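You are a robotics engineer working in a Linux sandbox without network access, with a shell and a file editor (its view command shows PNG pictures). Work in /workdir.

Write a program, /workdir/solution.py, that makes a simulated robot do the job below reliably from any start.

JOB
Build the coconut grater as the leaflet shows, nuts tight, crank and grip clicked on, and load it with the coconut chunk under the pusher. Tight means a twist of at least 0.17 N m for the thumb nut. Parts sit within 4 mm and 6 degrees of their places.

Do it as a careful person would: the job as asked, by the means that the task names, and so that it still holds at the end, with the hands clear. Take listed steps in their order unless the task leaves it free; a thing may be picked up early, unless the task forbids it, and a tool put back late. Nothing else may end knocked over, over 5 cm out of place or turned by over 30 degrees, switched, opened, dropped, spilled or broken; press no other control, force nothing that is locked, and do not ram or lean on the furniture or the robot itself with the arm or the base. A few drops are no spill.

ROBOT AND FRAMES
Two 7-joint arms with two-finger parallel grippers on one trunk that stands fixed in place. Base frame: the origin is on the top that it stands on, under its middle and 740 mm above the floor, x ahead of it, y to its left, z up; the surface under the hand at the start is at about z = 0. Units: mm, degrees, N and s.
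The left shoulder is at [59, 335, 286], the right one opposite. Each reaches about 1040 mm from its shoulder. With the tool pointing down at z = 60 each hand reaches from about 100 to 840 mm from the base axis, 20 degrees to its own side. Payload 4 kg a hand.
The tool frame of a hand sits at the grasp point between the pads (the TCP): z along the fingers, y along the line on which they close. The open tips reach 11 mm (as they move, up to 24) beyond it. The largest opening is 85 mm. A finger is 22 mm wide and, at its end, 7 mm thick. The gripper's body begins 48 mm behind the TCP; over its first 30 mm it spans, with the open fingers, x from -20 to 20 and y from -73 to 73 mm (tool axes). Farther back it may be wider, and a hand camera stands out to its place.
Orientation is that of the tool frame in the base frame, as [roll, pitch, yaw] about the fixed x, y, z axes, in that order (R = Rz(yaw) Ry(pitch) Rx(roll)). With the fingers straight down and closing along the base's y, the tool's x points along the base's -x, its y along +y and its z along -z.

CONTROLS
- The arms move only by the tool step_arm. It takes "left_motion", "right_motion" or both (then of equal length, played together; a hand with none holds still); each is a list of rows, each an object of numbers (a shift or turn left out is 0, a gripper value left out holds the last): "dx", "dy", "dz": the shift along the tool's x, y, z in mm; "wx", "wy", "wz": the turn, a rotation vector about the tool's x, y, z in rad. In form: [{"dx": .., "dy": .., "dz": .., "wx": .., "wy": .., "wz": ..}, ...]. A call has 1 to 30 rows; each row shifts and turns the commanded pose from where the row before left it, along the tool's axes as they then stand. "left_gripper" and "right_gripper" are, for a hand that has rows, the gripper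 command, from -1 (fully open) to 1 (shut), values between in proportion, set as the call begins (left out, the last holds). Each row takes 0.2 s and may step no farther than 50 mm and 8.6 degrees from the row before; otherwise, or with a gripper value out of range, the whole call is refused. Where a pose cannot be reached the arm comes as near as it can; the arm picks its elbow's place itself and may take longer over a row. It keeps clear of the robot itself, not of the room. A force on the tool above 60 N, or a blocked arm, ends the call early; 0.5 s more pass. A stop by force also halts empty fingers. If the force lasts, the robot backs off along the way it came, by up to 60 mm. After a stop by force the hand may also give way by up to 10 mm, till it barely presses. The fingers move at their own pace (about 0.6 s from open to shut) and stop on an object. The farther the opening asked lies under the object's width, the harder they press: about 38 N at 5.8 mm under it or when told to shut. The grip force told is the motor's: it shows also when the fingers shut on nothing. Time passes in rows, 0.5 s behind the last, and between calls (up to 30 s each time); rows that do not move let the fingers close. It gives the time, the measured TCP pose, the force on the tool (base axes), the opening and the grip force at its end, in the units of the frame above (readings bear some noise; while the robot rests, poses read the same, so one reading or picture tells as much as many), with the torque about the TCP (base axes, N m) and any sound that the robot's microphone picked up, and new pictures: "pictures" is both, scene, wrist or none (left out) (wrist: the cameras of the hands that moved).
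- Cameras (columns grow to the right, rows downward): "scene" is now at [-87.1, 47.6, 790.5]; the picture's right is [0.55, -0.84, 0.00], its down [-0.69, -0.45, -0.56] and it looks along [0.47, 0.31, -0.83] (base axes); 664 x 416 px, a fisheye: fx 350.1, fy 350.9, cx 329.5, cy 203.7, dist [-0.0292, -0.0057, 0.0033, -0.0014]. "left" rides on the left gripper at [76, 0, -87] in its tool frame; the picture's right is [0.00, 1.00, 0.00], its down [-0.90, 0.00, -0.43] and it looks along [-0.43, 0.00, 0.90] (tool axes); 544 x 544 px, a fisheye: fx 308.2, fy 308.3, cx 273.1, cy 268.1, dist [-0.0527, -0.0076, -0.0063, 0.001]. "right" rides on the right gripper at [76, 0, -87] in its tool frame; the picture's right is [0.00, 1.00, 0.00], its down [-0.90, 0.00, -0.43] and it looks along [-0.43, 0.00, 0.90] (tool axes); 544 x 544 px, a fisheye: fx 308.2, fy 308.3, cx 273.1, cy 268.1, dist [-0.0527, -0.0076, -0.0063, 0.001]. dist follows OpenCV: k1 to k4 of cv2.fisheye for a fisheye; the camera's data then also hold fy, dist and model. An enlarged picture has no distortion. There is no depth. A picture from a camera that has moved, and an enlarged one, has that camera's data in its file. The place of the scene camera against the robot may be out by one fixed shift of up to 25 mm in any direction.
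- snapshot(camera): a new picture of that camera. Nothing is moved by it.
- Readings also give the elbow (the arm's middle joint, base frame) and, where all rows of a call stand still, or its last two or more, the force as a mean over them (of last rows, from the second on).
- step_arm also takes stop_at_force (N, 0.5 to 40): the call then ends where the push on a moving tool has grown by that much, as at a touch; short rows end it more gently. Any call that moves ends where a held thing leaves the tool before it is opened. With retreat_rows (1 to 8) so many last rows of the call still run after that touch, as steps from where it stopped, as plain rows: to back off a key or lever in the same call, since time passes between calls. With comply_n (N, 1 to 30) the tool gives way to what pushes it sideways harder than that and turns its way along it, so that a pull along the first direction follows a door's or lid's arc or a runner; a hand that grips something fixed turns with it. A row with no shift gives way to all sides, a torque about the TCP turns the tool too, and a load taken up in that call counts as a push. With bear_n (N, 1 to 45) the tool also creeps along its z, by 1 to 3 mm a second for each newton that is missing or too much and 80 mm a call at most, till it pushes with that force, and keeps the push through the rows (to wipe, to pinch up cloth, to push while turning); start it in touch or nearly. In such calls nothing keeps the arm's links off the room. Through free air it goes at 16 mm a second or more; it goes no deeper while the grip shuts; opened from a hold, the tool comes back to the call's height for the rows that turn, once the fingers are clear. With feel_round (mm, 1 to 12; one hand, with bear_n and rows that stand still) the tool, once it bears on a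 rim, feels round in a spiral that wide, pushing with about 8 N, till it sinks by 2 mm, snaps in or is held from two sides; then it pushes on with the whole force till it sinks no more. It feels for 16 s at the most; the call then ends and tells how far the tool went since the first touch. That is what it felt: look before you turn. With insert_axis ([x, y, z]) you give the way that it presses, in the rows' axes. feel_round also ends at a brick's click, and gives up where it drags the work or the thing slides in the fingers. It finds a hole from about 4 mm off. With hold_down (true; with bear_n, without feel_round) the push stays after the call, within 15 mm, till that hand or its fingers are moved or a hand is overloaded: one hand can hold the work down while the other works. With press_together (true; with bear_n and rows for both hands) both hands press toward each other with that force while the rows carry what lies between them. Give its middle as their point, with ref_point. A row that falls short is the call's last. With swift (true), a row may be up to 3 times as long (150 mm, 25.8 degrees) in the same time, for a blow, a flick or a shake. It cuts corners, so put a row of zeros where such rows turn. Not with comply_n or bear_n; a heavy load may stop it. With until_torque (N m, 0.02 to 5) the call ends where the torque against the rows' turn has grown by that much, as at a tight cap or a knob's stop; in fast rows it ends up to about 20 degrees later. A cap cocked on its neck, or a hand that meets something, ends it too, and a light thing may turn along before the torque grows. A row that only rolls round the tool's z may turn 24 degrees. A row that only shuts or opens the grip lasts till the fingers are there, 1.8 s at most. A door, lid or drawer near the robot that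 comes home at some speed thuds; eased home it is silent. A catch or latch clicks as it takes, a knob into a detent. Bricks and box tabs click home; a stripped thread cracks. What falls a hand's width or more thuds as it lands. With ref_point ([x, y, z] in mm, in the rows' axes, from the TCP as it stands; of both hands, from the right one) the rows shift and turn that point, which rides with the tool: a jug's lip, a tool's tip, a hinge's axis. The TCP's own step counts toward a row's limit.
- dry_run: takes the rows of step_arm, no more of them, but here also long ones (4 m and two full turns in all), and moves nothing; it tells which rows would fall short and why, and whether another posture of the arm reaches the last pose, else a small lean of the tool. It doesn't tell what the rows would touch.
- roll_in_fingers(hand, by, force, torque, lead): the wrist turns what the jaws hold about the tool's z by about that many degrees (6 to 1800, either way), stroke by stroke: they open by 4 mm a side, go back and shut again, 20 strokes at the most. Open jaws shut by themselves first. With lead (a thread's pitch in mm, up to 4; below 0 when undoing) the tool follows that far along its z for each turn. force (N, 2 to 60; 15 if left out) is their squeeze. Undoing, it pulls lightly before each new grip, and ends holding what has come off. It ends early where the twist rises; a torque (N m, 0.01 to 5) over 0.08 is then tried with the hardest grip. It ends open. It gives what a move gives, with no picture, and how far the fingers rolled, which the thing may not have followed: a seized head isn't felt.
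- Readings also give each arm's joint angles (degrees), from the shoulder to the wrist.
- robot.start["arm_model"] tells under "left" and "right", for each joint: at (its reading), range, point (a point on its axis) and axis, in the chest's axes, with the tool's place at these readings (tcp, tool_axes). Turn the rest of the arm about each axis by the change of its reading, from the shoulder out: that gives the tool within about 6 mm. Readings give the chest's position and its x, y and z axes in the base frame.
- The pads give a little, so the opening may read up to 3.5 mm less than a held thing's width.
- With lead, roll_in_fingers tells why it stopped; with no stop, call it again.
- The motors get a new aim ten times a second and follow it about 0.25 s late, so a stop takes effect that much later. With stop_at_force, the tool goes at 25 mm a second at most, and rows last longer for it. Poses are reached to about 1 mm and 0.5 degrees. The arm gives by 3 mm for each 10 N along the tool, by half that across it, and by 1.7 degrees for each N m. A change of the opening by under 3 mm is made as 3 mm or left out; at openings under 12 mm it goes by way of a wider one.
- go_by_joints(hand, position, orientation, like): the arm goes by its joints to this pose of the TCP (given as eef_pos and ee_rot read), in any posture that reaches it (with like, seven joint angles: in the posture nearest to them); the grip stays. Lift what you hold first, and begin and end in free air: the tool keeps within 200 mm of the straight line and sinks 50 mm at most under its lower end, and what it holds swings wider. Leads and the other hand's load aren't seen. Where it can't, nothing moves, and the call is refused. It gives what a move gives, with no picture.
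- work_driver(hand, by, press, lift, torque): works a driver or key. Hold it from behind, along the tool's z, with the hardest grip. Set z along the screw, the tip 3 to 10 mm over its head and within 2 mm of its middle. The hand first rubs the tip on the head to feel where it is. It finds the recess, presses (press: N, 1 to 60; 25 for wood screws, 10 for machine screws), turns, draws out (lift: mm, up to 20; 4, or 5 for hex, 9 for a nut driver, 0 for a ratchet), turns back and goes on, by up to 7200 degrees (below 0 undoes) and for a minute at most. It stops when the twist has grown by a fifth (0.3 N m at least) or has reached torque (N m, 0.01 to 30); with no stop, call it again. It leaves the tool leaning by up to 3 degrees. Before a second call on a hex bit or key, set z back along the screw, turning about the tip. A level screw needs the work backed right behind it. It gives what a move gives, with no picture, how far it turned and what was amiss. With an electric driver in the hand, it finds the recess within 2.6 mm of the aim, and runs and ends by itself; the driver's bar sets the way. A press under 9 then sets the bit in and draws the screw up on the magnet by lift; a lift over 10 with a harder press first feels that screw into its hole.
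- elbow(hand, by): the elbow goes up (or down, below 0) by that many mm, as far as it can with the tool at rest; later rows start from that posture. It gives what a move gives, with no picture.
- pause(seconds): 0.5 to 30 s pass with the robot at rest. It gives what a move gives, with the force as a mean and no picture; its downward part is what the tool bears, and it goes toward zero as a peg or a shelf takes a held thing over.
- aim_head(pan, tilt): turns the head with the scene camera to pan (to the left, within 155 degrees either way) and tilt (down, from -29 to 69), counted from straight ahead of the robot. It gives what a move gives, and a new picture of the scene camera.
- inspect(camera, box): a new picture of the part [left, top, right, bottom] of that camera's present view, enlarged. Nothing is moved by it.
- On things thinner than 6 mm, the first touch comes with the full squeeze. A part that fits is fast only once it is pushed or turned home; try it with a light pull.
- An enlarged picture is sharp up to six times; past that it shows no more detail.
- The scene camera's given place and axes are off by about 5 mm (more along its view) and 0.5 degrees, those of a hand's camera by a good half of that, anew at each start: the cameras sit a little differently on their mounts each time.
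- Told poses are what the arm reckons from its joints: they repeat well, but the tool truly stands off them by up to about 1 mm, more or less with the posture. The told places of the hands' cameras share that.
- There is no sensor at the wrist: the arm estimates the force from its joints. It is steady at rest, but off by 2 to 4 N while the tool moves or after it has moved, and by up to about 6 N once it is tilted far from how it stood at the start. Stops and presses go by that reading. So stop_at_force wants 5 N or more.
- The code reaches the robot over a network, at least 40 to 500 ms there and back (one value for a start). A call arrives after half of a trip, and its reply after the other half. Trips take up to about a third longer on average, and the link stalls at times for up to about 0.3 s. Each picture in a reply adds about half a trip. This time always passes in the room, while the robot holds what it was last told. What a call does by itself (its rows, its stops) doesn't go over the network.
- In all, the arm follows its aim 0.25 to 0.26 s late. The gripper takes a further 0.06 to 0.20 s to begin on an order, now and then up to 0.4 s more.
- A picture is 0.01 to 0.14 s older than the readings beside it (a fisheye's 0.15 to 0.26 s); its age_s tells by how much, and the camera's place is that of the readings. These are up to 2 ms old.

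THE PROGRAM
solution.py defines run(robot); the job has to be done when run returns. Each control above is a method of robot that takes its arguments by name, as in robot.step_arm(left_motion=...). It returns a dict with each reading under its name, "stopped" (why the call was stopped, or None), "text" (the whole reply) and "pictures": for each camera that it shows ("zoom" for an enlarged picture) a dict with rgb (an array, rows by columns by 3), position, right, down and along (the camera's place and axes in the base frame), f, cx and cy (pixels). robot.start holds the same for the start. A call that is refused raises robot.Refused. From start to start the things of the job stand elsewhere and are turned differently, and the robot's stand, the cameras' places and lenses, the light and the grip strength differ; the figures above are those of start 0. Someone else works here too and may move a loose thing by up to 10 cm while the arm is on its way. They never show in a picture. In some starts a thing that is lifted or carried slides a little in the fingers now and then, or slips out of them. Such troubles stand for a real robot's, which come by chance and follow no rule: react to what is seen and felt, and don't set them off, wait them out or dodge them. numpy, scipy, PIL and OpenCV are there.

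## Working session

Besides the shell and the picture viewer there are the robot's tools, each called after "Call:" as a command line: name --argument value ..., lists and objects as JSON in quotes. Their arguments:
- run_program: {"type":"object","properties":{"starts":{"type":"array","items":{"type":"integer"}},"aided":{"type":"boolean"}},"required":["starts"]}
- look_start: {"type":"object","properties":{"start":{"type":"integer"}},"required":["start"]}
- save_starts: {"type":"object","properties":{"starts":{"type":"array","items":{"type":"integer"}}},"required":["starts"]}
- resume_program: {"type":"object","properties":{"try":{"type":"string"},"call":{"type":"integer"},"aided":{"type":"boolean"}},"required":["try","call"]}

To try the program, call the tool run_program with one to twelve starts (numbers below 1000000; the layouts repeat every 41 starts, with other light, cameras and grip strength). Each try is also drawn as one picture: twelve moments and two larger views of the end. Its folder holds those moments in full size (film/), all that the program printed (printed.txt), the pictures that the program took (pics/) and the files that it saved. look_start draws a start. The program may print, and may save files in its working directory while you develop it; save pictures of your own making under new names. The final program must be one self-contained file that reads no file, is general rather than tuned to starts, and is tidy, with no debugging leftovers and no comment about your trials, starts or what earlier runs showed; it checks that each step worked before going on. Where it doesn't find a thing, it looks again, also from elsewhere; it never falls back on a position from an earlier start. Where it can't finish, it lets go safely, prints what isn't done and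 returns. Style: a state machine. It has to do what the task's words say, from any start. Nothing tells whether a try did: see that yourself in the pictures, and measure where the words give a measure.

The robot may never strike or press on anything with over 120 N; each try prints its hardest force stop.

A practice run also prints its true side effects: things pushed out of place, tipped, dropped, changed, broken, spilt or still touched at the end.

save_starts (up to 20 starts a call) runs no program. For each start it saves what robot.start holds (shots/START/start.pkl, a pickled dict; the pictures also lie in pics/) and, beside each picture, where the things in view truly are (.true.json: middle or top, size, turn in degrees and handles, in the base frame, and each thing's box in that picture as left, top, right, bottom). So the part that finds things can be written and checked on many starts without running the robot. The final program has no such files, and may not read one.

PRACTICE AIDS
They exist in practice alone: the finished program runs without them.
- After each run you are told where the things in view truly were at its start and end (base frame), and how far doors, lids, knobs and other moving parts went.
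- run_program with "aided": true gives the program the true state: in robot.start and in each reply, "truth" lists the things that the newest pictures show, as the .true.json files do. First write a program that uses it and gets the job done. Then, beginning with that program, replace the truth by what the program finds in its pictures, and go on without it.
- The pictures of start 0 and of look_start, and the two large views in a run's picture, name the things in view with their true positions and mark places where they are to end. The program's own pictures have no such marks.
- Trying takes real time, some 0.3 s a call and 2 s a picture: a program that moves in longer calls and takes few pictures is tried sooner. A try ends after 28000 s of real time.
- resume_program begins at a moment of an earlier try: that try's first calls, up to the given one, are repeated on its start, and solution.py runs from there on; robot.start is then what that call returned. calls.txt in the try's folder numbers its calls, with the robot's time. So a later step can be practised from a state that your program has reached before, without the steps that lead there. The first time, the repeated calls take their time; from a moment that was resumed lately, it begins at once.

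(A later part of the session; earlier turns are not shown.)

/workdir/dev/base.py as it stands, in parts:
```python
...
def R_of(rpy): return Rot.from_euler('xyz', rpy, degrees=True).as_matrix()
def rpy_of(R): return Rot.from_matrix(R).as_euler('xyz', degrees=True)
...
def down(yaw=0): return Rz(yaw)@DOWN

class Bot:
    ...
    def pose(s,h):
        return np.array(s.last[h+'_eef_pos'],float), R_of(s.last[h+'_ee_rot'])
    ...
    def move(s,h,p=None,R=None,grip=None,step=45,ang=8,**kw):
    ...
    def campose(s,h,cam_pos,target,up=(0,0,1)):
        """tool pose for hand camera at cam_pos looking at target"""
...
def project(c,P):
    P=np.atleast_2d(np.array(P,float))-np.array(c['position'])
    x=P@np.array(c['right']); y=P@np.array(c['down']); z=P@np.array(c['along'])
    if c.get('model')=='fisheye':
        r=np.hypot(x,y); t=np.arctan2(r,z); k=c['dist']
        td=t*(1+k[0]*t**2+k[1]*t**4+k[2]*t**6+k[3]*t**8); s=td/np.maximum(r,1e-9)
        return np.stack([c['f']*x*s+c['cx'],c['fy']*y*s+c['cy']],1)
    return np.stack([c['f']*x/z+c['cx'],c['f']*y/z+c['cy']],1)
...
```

View /workdir/pics/starts.png

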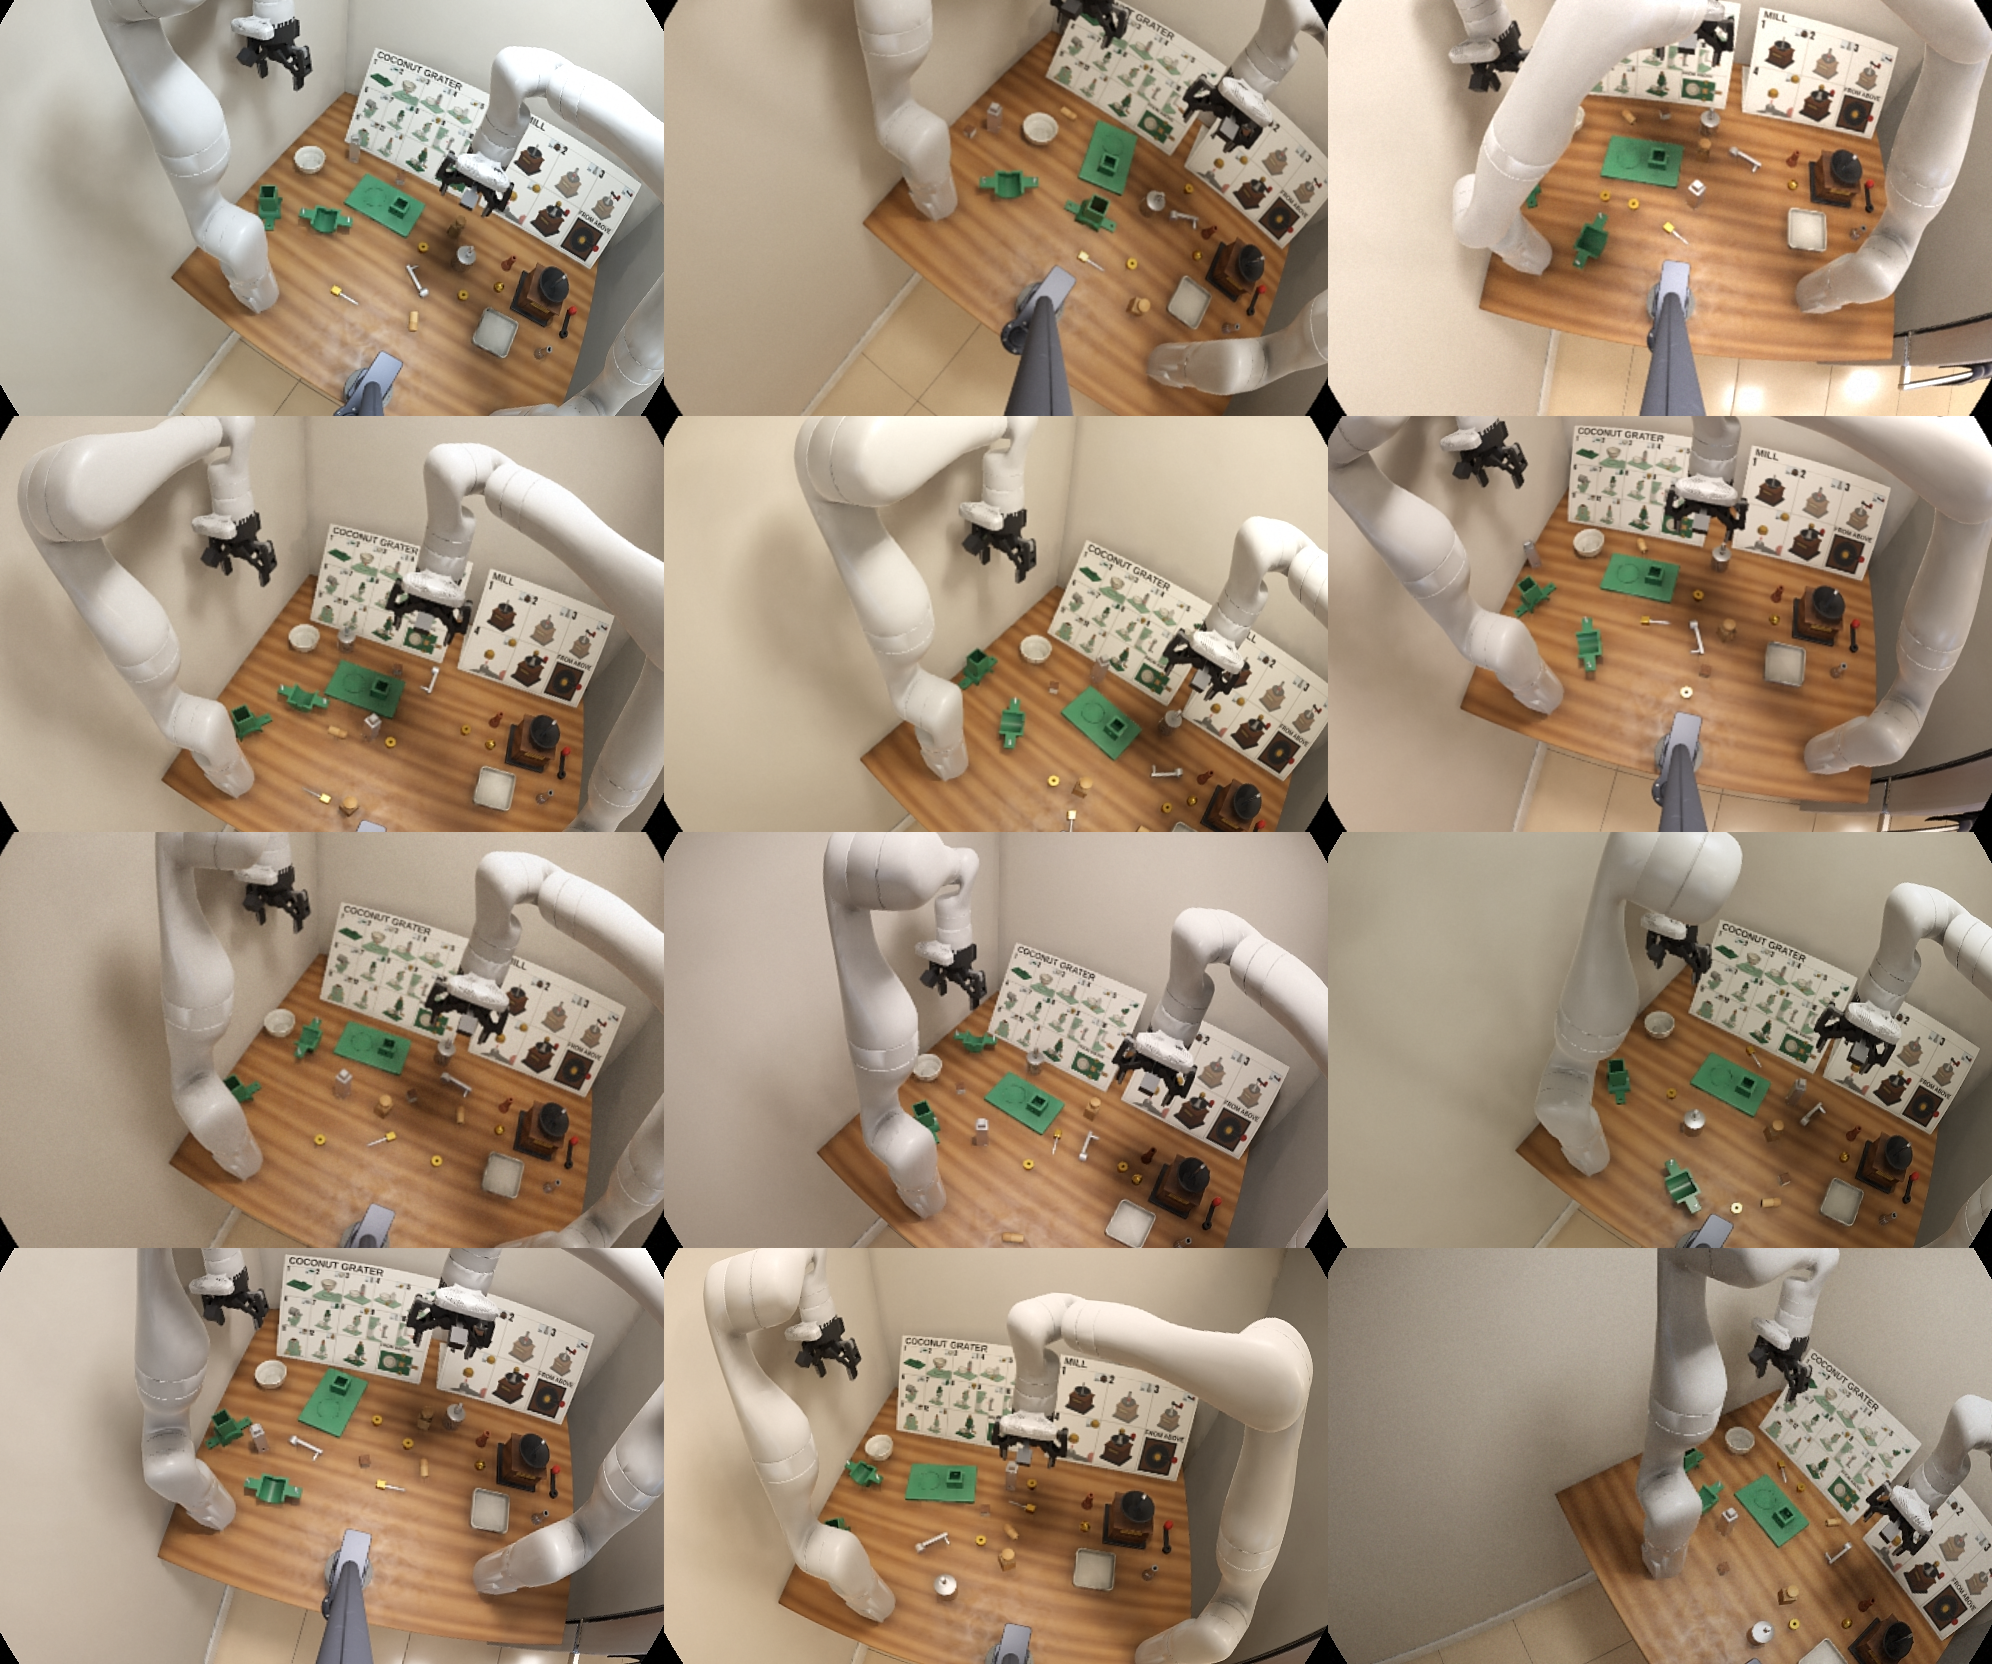

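```bash
cd /workdir; cat > dev/kin.py <<'EOF'
class Kin:
    def __init__(s, start, h):
        m=start['arm_model'][h]; s.h=h
        s.at=np.radians(m['at']); s.pt=np.array(m['point'])+np.array(start['chest position']); s.ax=np.array(m['axis'],float)
        s.ax/=np.linalg.norm(s.ax,axis=1)[:,None]
        s.tcp=np.array(m['tcp'])+np.array(start['chest position']); s.R0=R_of(start[h+'_ee_rot'])
        s.lim=np.radians(m['range'])
        s.K=np.array([[[0,-a[2],a[1]],[a[2],0,-a[0]],[-a[1],a[0],0]] for a in s.ax]); s.K2=s.K@s.K
    def fk(s,q):
        q=np.atleast_2d(q); n=len(q)
        R=np.tile(np.eye(3),(n,1,1)); t=np.zeros((n,3)); P=np.zeros((n,7,3)); A=np.zeros((n,7,3))
        for i in range(7):
            P[:,i]=R@s.pt[i]+t; A[:,i]=R@s.ax[i]
            d=q[:,i]-s.at[i]
            Ri=np.eye(3)+np.sin(d)[:,None,None]*s.K[i]+(1-np.cos(d))[:,None,None]*s.K2[i]
            R=R@Ri; t=P[:,i]-R@s.pt[i]
        return R@s.tcp+t, R@s.R0, P, A
    def ik(s,p,R,q0,it=60):
        q=np.array(np.atleast_2d(q0),float)
        for k in range(it):
            t,Rt,P,A=s.fk(q)
            e=np.concatenate([(p-t)/300,Rot.from_matrix(R@Rt.transpose(0,2,1)).as_rotvec()],1)
            J=np.concatenate([np.cross(A,t[:,None]-P)/300,A],2).transpose(0,2,1)
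            Ji=J.transpose(0,2,1)@np.linalg.inv(J@J.transpose(0,2,1)+1e-3*np.eye(6))
            dq=(Ji@e[...,None])[...,0]
            if k<it-10:
                g=np.cross(A[:,:3],P[:,3:4]-P[:,:3])[...,2]/420
                g=np.concatenate([g,np.zeros((len(q),4))],1)*0.5
                g[:,2]-=0.1*q[:,2]
                g-=2*(np.maximum(q-s.lim[:,1]+0.35,0)+np.minimum(q-s.lim[:,0]-0.35,0))
                dq+=0.5*(g-(Ji@(J@g[...,None]))[...,0])
            dq*=np.minimum(1,0.5/np.abs(dq).max(1))[:,None]
            q=np.clip(q+dq,s.lim[:,0]+0.02,s.lim[:,1]-0.02)
        t,Rt,P,A=s.fk(q)
        err=np.linalg.norm(p-t,axis=1)+300*Rot.from_matrix(R@Rt.transpose(0,2,1)).magnitude()
        return q,err,P
    def best(s,p,R):
        az=-np.arctan2(p[1]-s.pt[0,1],p[0]-s.pt[0,0])
        seeds=[[az,0.3,0,1.6,a,b,c] for a,b in ((0,1.2),(1.5,1.2),(-1.5,1.2),(0,-0.5)) for c in (-2,0,2)]
        q,err,P=s.ik(p,R,seeds)
        mar=np.minimum(q-s.lim[:,0],s.lim[:,1]-q).min(1)
        cost=(err>2)*1e4-P[:,3,2]-300*np.minimum(mar,0.3)
        i=np.argmin(cost)
        return (np.degrees(q[i]),P[i]) if err[i]<2 else (None,None)
EOF
cat > dev/t2.py <<'EOF'
import pickle
def run(robot):
    b=Bot(robot); K={h:Kin(robot.start,h) for h in ('left','right')}
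    T={}
    for t in robot.start['truth']: T[t['name']]=t
    b.move('right',[300,-330,380])
    home={'left':np.array([250,430,400.]),'right':np.array([250,-330,400.])}
    log=[]
    def go(h,p,R):
        q,P=K[h].best(p,R)
        if q is None: print('no ik'); return False
        if P[:,1].max()>520 or P[3:,2].min()<150 or P[:,0].max()>720: print('room',P.round()); return False
        try:
            b.last=robot.go_by_joints(hand=h,position=p.tolist(),orientation=rpy_of(R).tolist(),like=q.tolist())
        except robot.Refused as e:
            print('refused',e); return False
        print(q.round(),b.last[h+'_joint angles'],b.last['stopped'],b.last['time'])
        return True
    plan={'left':['green grater base','white catch bowl','square post','drum cradle','feed hood','coconut chunk'],
          'right':['lock pin','grater drum','wooden pusher','thumb nut','grater crank','crank grip']}
    for h in ('left','right'):
        for n in plan[h]:
            t=T[n]; c=np.array(t['centre']); rad=np.linalg.norm(t['size'])/2
            for az,el in ((180,89),(180,35),(110,40),(250,40),(20,55),(-60,45),(60,50)):
                d=np.array([np.cos(np.radians(az))*np.cos(np.radians(el)),np.sin(np.radians(az))*np.cos(np.radians(el)),np.sin(np.radians(el))])
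                cam=c+d*250
                up=(0,0,-1) if el<80 else (1,0,0)
                p,R=b.campose(h,cam,c,up=up)
                if el>=80: cam=c+d*280; p,R=b.campose(h,cam,c,up=up)
                print(n,az,el,p.round())
                if cam[0]>640 or cam[1]>540 or np.hypot(cam[0],cam[1])<130: print('skip'); continue
                pu=p+np.array([0,0,90])
                if not go(h,pu,R): continue
                b.move(h,p,R)
                r=robot.snapshot(camera=h); cm=r['pictures'][h]
                uv=project(cm,c)[0]; hw=max(46,rad/250*308*1.05)
                r=robot.inspect(camera=h,box=[int(uv[0]-hw),int(uv[1]-hw),int(uv[0]+hw),int(uv[1]+hw)])
                log.append(dict(name=n,h=h,az=az,el=el,p=b.pose(h)[0],R=b.pose(h)[1],full=cm,zoom=r['pictures']['zoom']))
                b.move(h,pu,R)
        go(h,home[h],down(180))
    pickle.dump(log,open('views.pkl','wb'))
EOF
cat dev/base.py dev/kin.py dev/t2.py > solution.py
```

```text
(no output)
```

Call:
run_program --starts '[0]' --aided true

```text
start 0: the program ran to its end; ended at 674 s after 343 calls; force stops 1, the hardest at 64 N; side effects: none; picture: runs/005_start0/film.png
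truly, at the start (base frame, mm): green grater base middle [435.0, 199.0, 23.0], turned -91.0 degrees; white catch bowl middle [437.0, 444.0, 21.0], turned -155.0 degrees; square post middle [529.0, 353.0, 51.0], turned 112.0 degrees; lock pin middle [160.0, 156.0, 9.0], turned 180.0 degrees; drum cradle middle [295.0, 297.0, 35.0], turned 20.0 degrees; grater drum middle [388.0, -48.0, 46.0], turned 17.0 degrees; feed hood middle [261.0, 448.0, 39.0], turned 123.0 degrees; coconut chunk middle [531.0, 202.0, 12.0], turned -72.0 degrees; wooden pusher middle [465.0, 2.0, 35.0], turned 171.0 degrees; thumb nut middle [304.0, -87.0, 12.0], turned -47.0 degrees; thumb nut middle [367.0, 57.0, 12.0], turned -145.0 degrees; grater crank middle [289.0, 26.0, 11.0], turned 54.0 degrees; crank grip middle [188.0, -9.0, 11.0], turned 24.0 degrees; brass top nut middle [380.0, -170.0, 11.0], turned -90.0 degrees; rusty cone middle [450.0, -170.0, 26.0], turned -90.0 degrees; scrap tin middle [260.0, -205.0, 11.0], turned -90.0 degrees
truly, at the end (base frame, mm): green grater base middle [435.0, 199.0, 23.0], turned -91.0 degrees; white catch bowl middle [437.0, 444.0, 21.0], turned -155.0 degrees; square post middle [529.0, 353.0, 51.0], turned 112.0 degrees; lock pin middle [160.0, 156.0, 9.0], turned 180.0 degrees; drum cradle middle [295.0, 297.0, 35.0], turned 20.0 degrees; grater drum middle [388.0, -48.0, 46.0], turned 17.0 degrees; feed hood middle [261.0, 448.0, 39.0], turned 123.0 degrees; coconut chunk middle [531.0, 202.0, 12.0], turned -72.0 degrees; wooden pusher middle [465.0, 2.0, 35.0], turned 171.0 degrees; thumb nut middle [304.0, -87.0, 12.0], turned -47.0 degrees; thumb nut middle [367.0, 57.0, 12.0], turned -145.0 degrees; grater crank middle [289.0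, 26.0, 11.0], turned 54.0 degrees; crank grip middle [188.0, -9.0, 11.0], turned 24.0 degrees; new cone middle [270.0, -350.0, 26.0], turned -90.0 degrees; pimento mill middle [400.0, -280.0, 81.0], turned -90.0 degrees; scrap tin middle [260.0, -205.0, 11.0], turned -90.0 degrees
8.  -9.  98.  33.  60. -88.] [65.4, 18.1, -6.8, 98.1, 31.8, 59.4, -87.1] None 504.5
thumb nut 180 35 [271.  57. 117.]
[  75.   21.   -8.  109. -139.  -54. -109.] [74.3, 21.4, -9.3, 108.9, -138.2, -54.0, -109.0] None 516.6
thumb nut 110 40 [338. 138. 125.]
[68. 50.  0. 50. 16. 98. 42.] [68.2, 50.4, 0.1, 50.1, 15.9, 98.0, 41.6] None 533.1
thumb nut 250 40 [338. -24. 125.]
[  36.    8.   -2.  122.  -25.   30. -129.] [38.9, 8.3, 1.0, 122.6, -26.0, 30.8, -127.5] None 545.1
thumb nut 20 55 [418.  75. 144.]
[ 46.  41.   0.  60.  -4.  87. -25.] [45.2, 41.4, -1.5, 60.1, -3.4, 87.0, -25.9] None 553.6
thumb nut -60 45 [405.  -9. 132.]
[ 32.  26.   3.  93. -23.  64. -79.] [32.1, 25.9, 3.0, 92.7, -23.4, 63.9, -78.3] None 559.7
thumb nut 60 50 [400. 114. 138.]
[53. 50.  0. 45.  2. 99.  7.] [53.0, 49.9, -0.9, 45.3, 2.3, 99.0, 6.3] None 567.6
grater crank 180 89 [255.  26. 179.]
refused it found no way there; nothing moved
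grater crank 180 35 [193.  26. 116.]
skip
grater crank 110 40 [260. 107. 124.]
[ -80.  -57. -110.   66.  -29.   97.   70.] [-79.8, -56.8, -110.0, 65.5, -29.0, 97.0, 69.8] None 580.7
grater crank 250 40 [260. -55. 124.]
[ -19.   -1.  -61.  133.  -26.   29. -131.] [-23.3, -1.4, -64.6, 132.9, -27.8, 28.4, -129.1] None 594.9
grater crank 20 55 [340.  44. 143.]
[ 49.  31.  -1.  79.  -4.  78. -29.] [48.8, 31.0, -2.1, 79.2, -3.8, 78.0, -29.6] None 603.5
grater crank -60 45 [327. -40. 131.]
[ 34.  16.   2. 108. -24.  58. -78.] [34.4, 16.0, 3.4, 108.4, -24.7, 57.6, -77.3] None 609.7
grater crank 60 50 [322.  83. 137.]
[57. 39. -1. 67.  1. 89.  2.] [56.5, 39.2, -2.6, 66.8, 2.0, 88.8, 1.0] None 617.3
crank grip 180 89 [154.  -9. 179.]
refused it found no way there; nothing moved
crank grip 180 35 [ 92.  -9. 116.]
skip
crank grip 110 40 [159.  72. 124.]
[  77.   36.  -11.   80. -164.  -88. -162.] [77.8, 35.8, -10.7, 79.9, -164.6, -88.2, -161.4] None 634.6
crank grip 250 40 [159. -90. 124.]
[  17.  -20.  -32.  143.  -34.   34. -134.] [17.4, -19.6, -31.1, 143.6, -34.5, 34.4, -133.5] None 644.6
crank grip 20 55 [239.   9. 143.]
[ 53.  20.  -6.  97.  -4.  70. -37.] [51.7, 20.3, -7.7, 97.0, -3.5, 70.2, -37.9] None 652.1
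crank grip -60 45 [226. -75. 131.]
[ 33.   4.  -4. 124. -24.  52. -82.] [37.5, 3.4, 0.8, 124.5, -25.0, 52.4, -81.4] None 657.5
crank grip 60 50 [221.  48. 137.]
[ -79.  -45. -109.   84.  -35.   94.   31.] [-78.6, -45.4, -107.6, 84.4, -35.6, 93.7, 31.7] None 666.6
[ -3. -17.  -1. 103.  -0.  94.   1.] [-2.7, -17.0, -1.6, 103.1, -0.4, 94.0, 1.1] None 674.4
```

```bash
cd /workdir; grep -n -B3 -A2 -i "stop\|force" runs/005_start0/printed.txt | head -30; grep -c refused runs/005_start0/printed.txt; ls runs/005_start0; python3 - <<'EOF'
import pickle, numpy as np
from PIL import Image, ImageDraw
L=pickle.load(open('runs/005_start0/views.pkl','rb'))
names=[]
for i,v in enumerate(L):
    if v['name'] not in names: names.append(v['name'])
for n in names:
    vs=[(i,v) for i,v in enumerate(L) if v['name']==n]
    print(n,[(i,v['az'],v['el']) for i,v in vs])
    M=Image.new('RGB',(544*3,544*2))
    for k,(i,v) in enumerate(vs[:6]):
        im=Image.fromarray(v['zoom']['rgb']).rotate(180); ImageDraw.Draw(im).text((5,5),f"{i} az{v['az']} el{v['el']}",fill=(255,0,255))
        M.paste(im,(544*(k%3),544*(k//3)))
    M.save('pics/v_'+n.split()[-1]+'.jpg',quality=92)
EOF
```

```text
69-feed hood 250 40 [232. 367. 152.]
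70-refused it found no way there; nothing moved
71-feed hood 20 55 [312. 466. 171.]
72:[-22.   7.   6. 109.   1.  74.   8.] [-107.1, -24.1, -8.5, 146.5, 138.2, -57.3, 127.2] stopped (left hand): the force on the tool passed its limit at 64 N (the readings are from after the stop); the commanded pose is now the measured one 245.1
73-feed hood -60 45 [299. 382. 159.]
74-[ 12.   3.   6. 118.  16.  71.  46.] [6.3, 3.5, -0.8, 118.1, 16.4, 71.2, 45.8] None 257.8
5
calls.txt
film
film.png
pics
printed.txt
solution.py
views.pkl
green grater base [(0, 180, 89), (1, 180, 35), (2, 110, 40), (3, 250, 40), (4, 20, 55), (5, -60, 45), (6, 60, 50)]
white catch bowl [(7, 180, 89), (8, 180, 35), (9, 250, 40), (10, 20, 55), (11, -60, 45)]
square post [(12, 180, 89), (13, 180, 35), (14, 250, 40), (15, -60, 45), (16, 60, 50)]
drum cradle [(17, 180, 89), (18, 110, 40), (19, 250, 40), (20, 20, 55), (21, -60, 45), (22, 60, 50)]
feed hood [(23, 180, 89), (24, 180, 35), (25, 20, 55), (26, -60, 45)]
coconut chunk [(27, 180, 89), (28, 180, 35), (29, 110, 40), (30, 250, 40), (31, -60, 45), (32, 60, 50)]
lock pin [(33, 20, 55), (34, -60, 45), (35, 60, 50)]
grater drum [(36, 180, 89), (37, 180, 35), (38, 110, 40), (39, 250, 40), (40, 20, 55), (41, -60, 45), (42, 60, 50)]
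wooden pusher [(43, 180, 89), (44, 180, 35), (45, 110, 40), (46, 250, 40), (47, 20, 55), (48, -60, 45), (49, 60, 50)]
thumb nut [(50, 180, 89), (51, 180, 35), (52, 110, 40), (53, 250, 40), (54, 20, 55), (55, -60, 45), (56, 60, 50)]
grater crank [(57, 110, 40), (58, 250, 40), (59, 20, 55), (60, -60, 45), (61, 60, 50)]
crank grip [(62, 110, 40), (63, 250, 40), (64, 20, 55), (65, -60, 45), (66, 60, 50)]
```

View /workdir/pics/v_base.jpg

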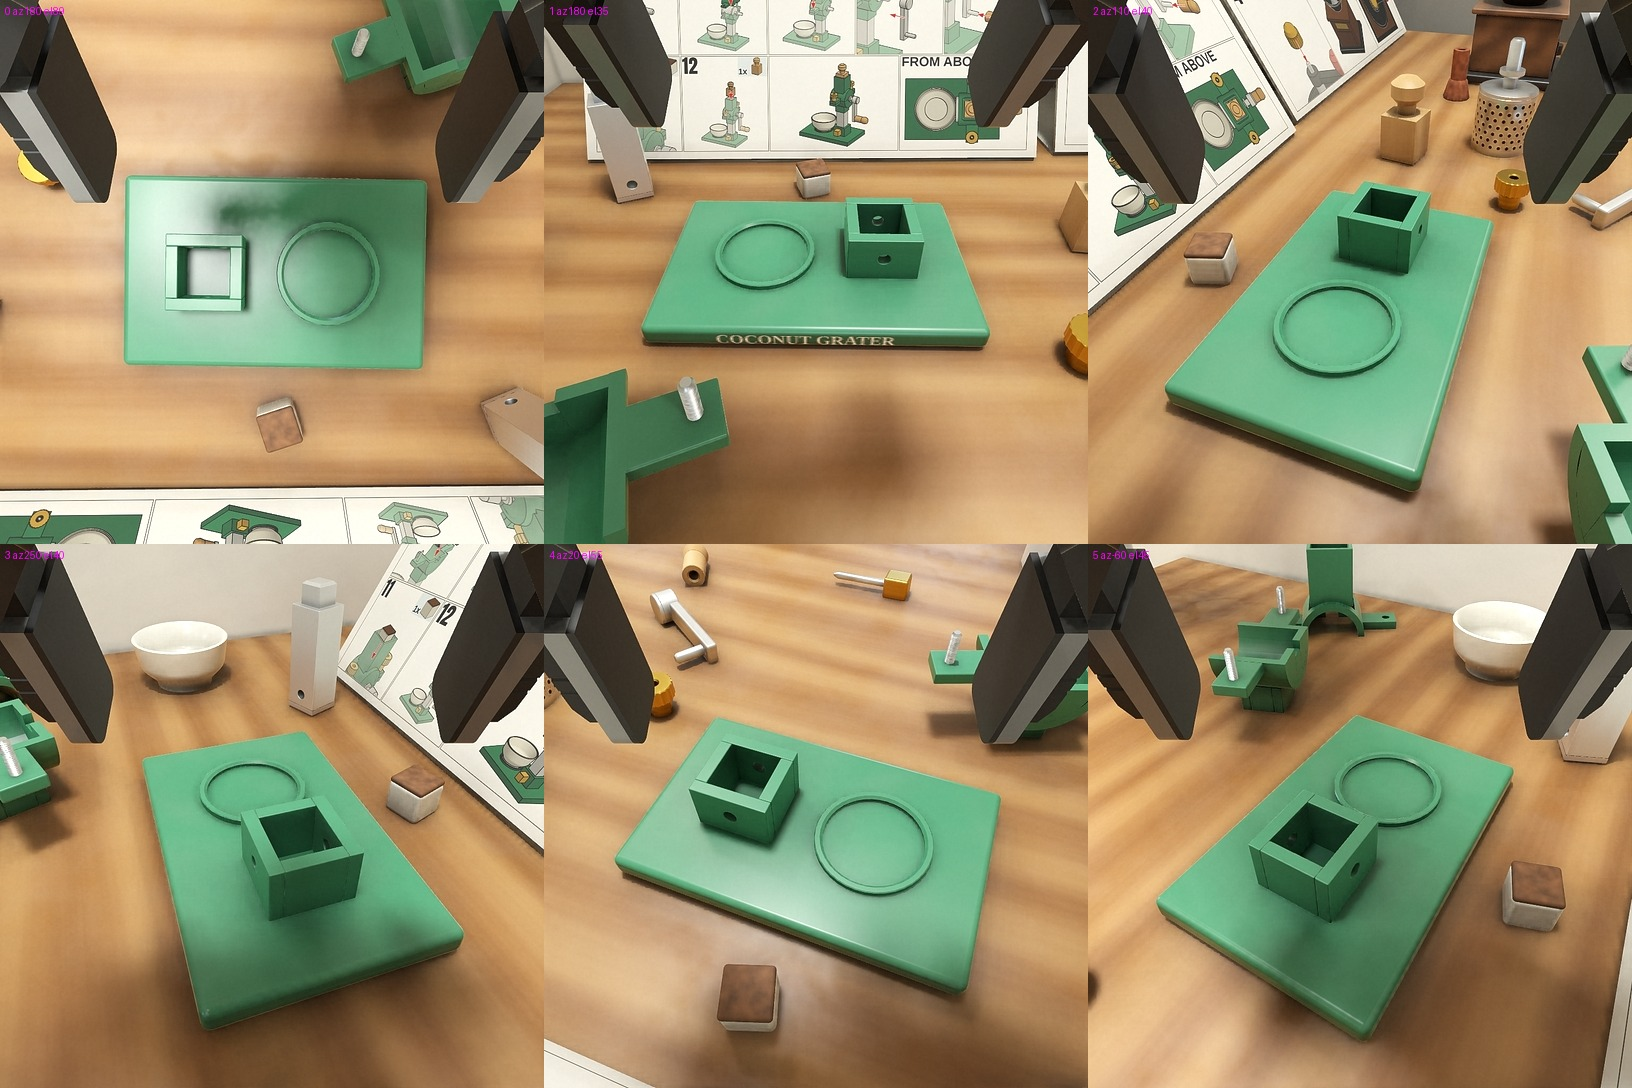

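View /workdir/pics/v_cradle.jpg

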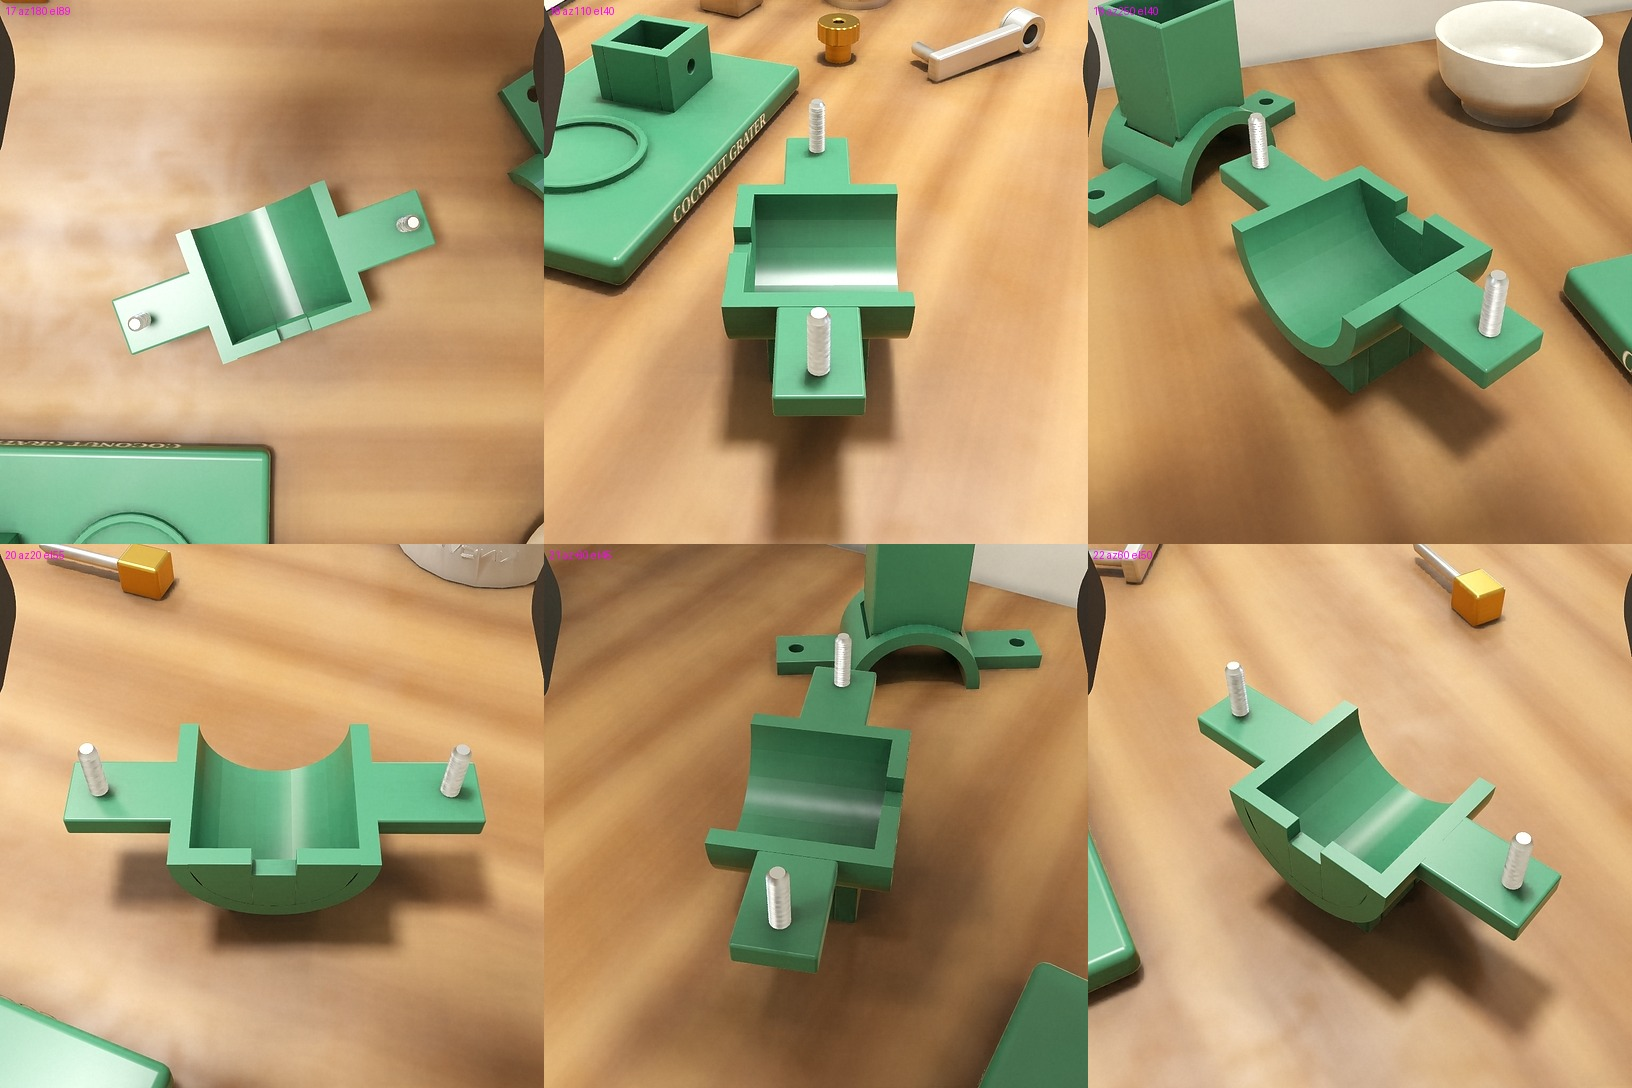

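View /workdir/pics/v_hood.jpg

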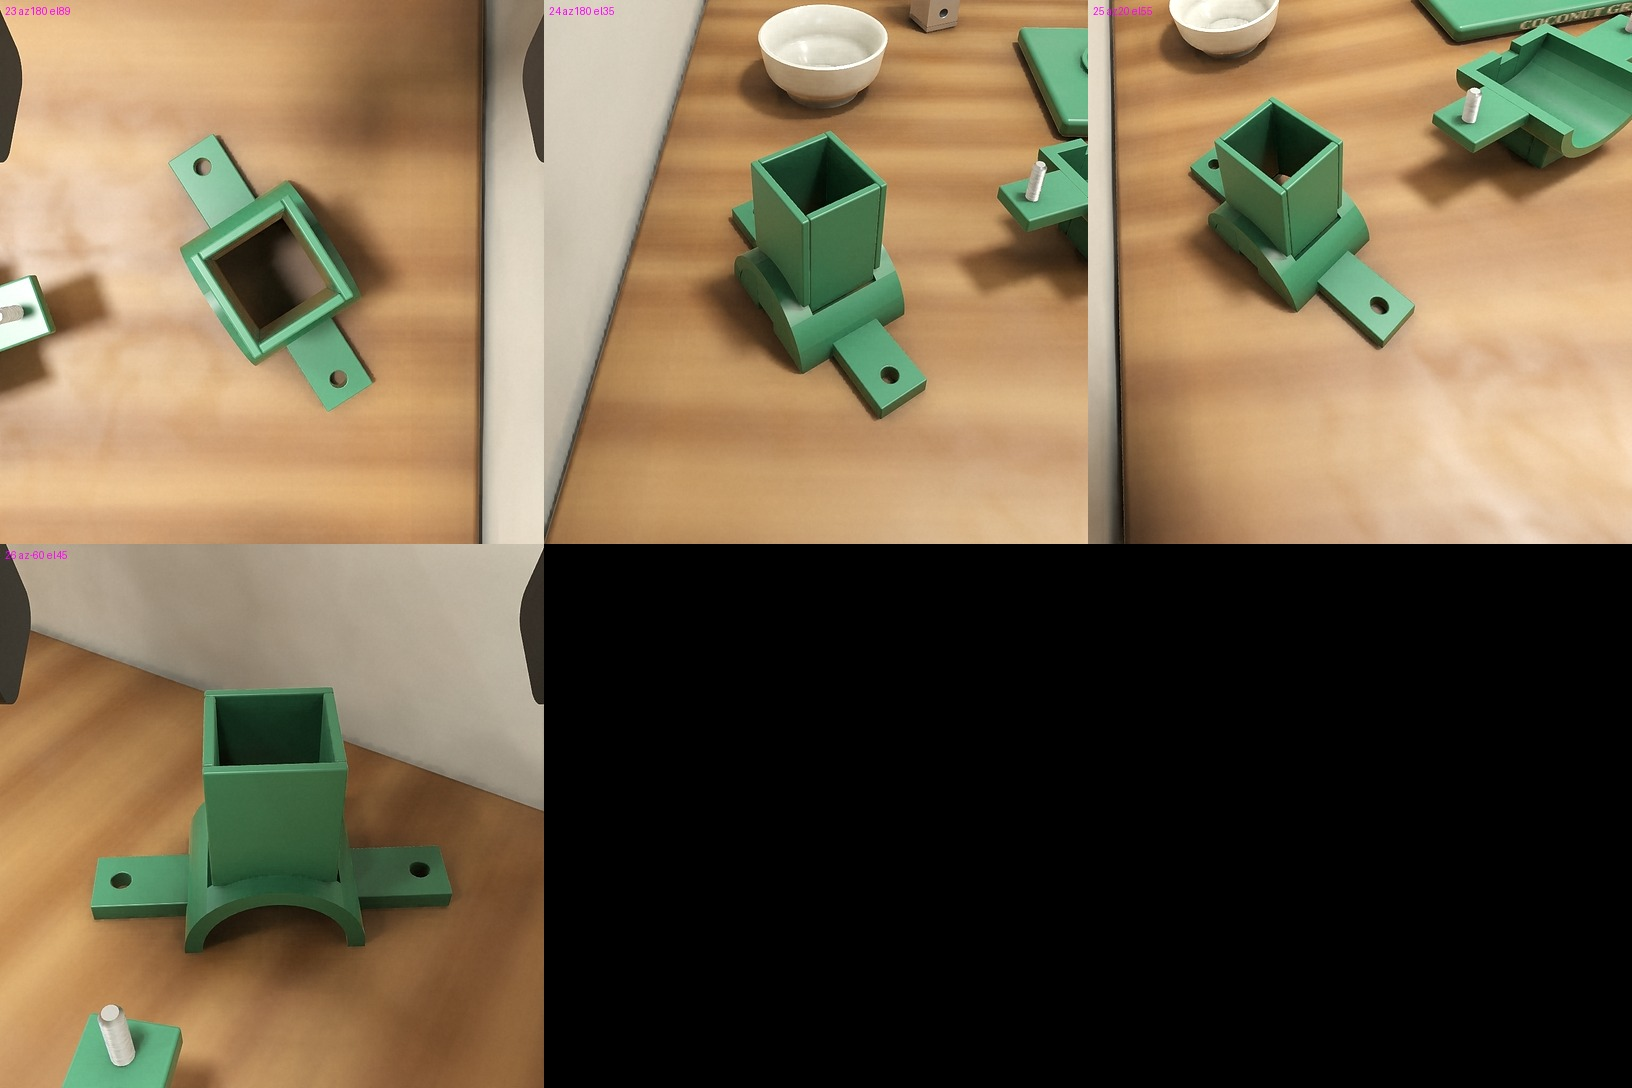

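```bash
cd /workdir; python3 - <<'EOF'
import pickle, numpy as np
from PIL import Image, ImageDraw
L=pickle.load(open('runs/005_start0/views.pkl','rb'))
def sheet(ids,fn):
    M=Image.new('RGB',(544*4,544*2))
    for k,i in enumerate(ids):
        v=L[i]
        im=Image.fromarray(v['zoom']['rgb']).rotate(180); ImageDraw.Draw(im).text((5,5),f"{i} az{v['az']} el{v['el']}",fill=(255,0,255))
        M.paste(im,(544*(k%4),544*(k//4)))
    M.save(fn,quality=90)
sheet([7,8,12,13,14,36,37,40],'pics/a.jpg')
sheet([27,28,33,34,43,44,50,51],'pics/b.jpg')
sheet([57,58,59,60,61,62,63,64],'pics/c.jpg')
EOF
```

```text
(no output)
```

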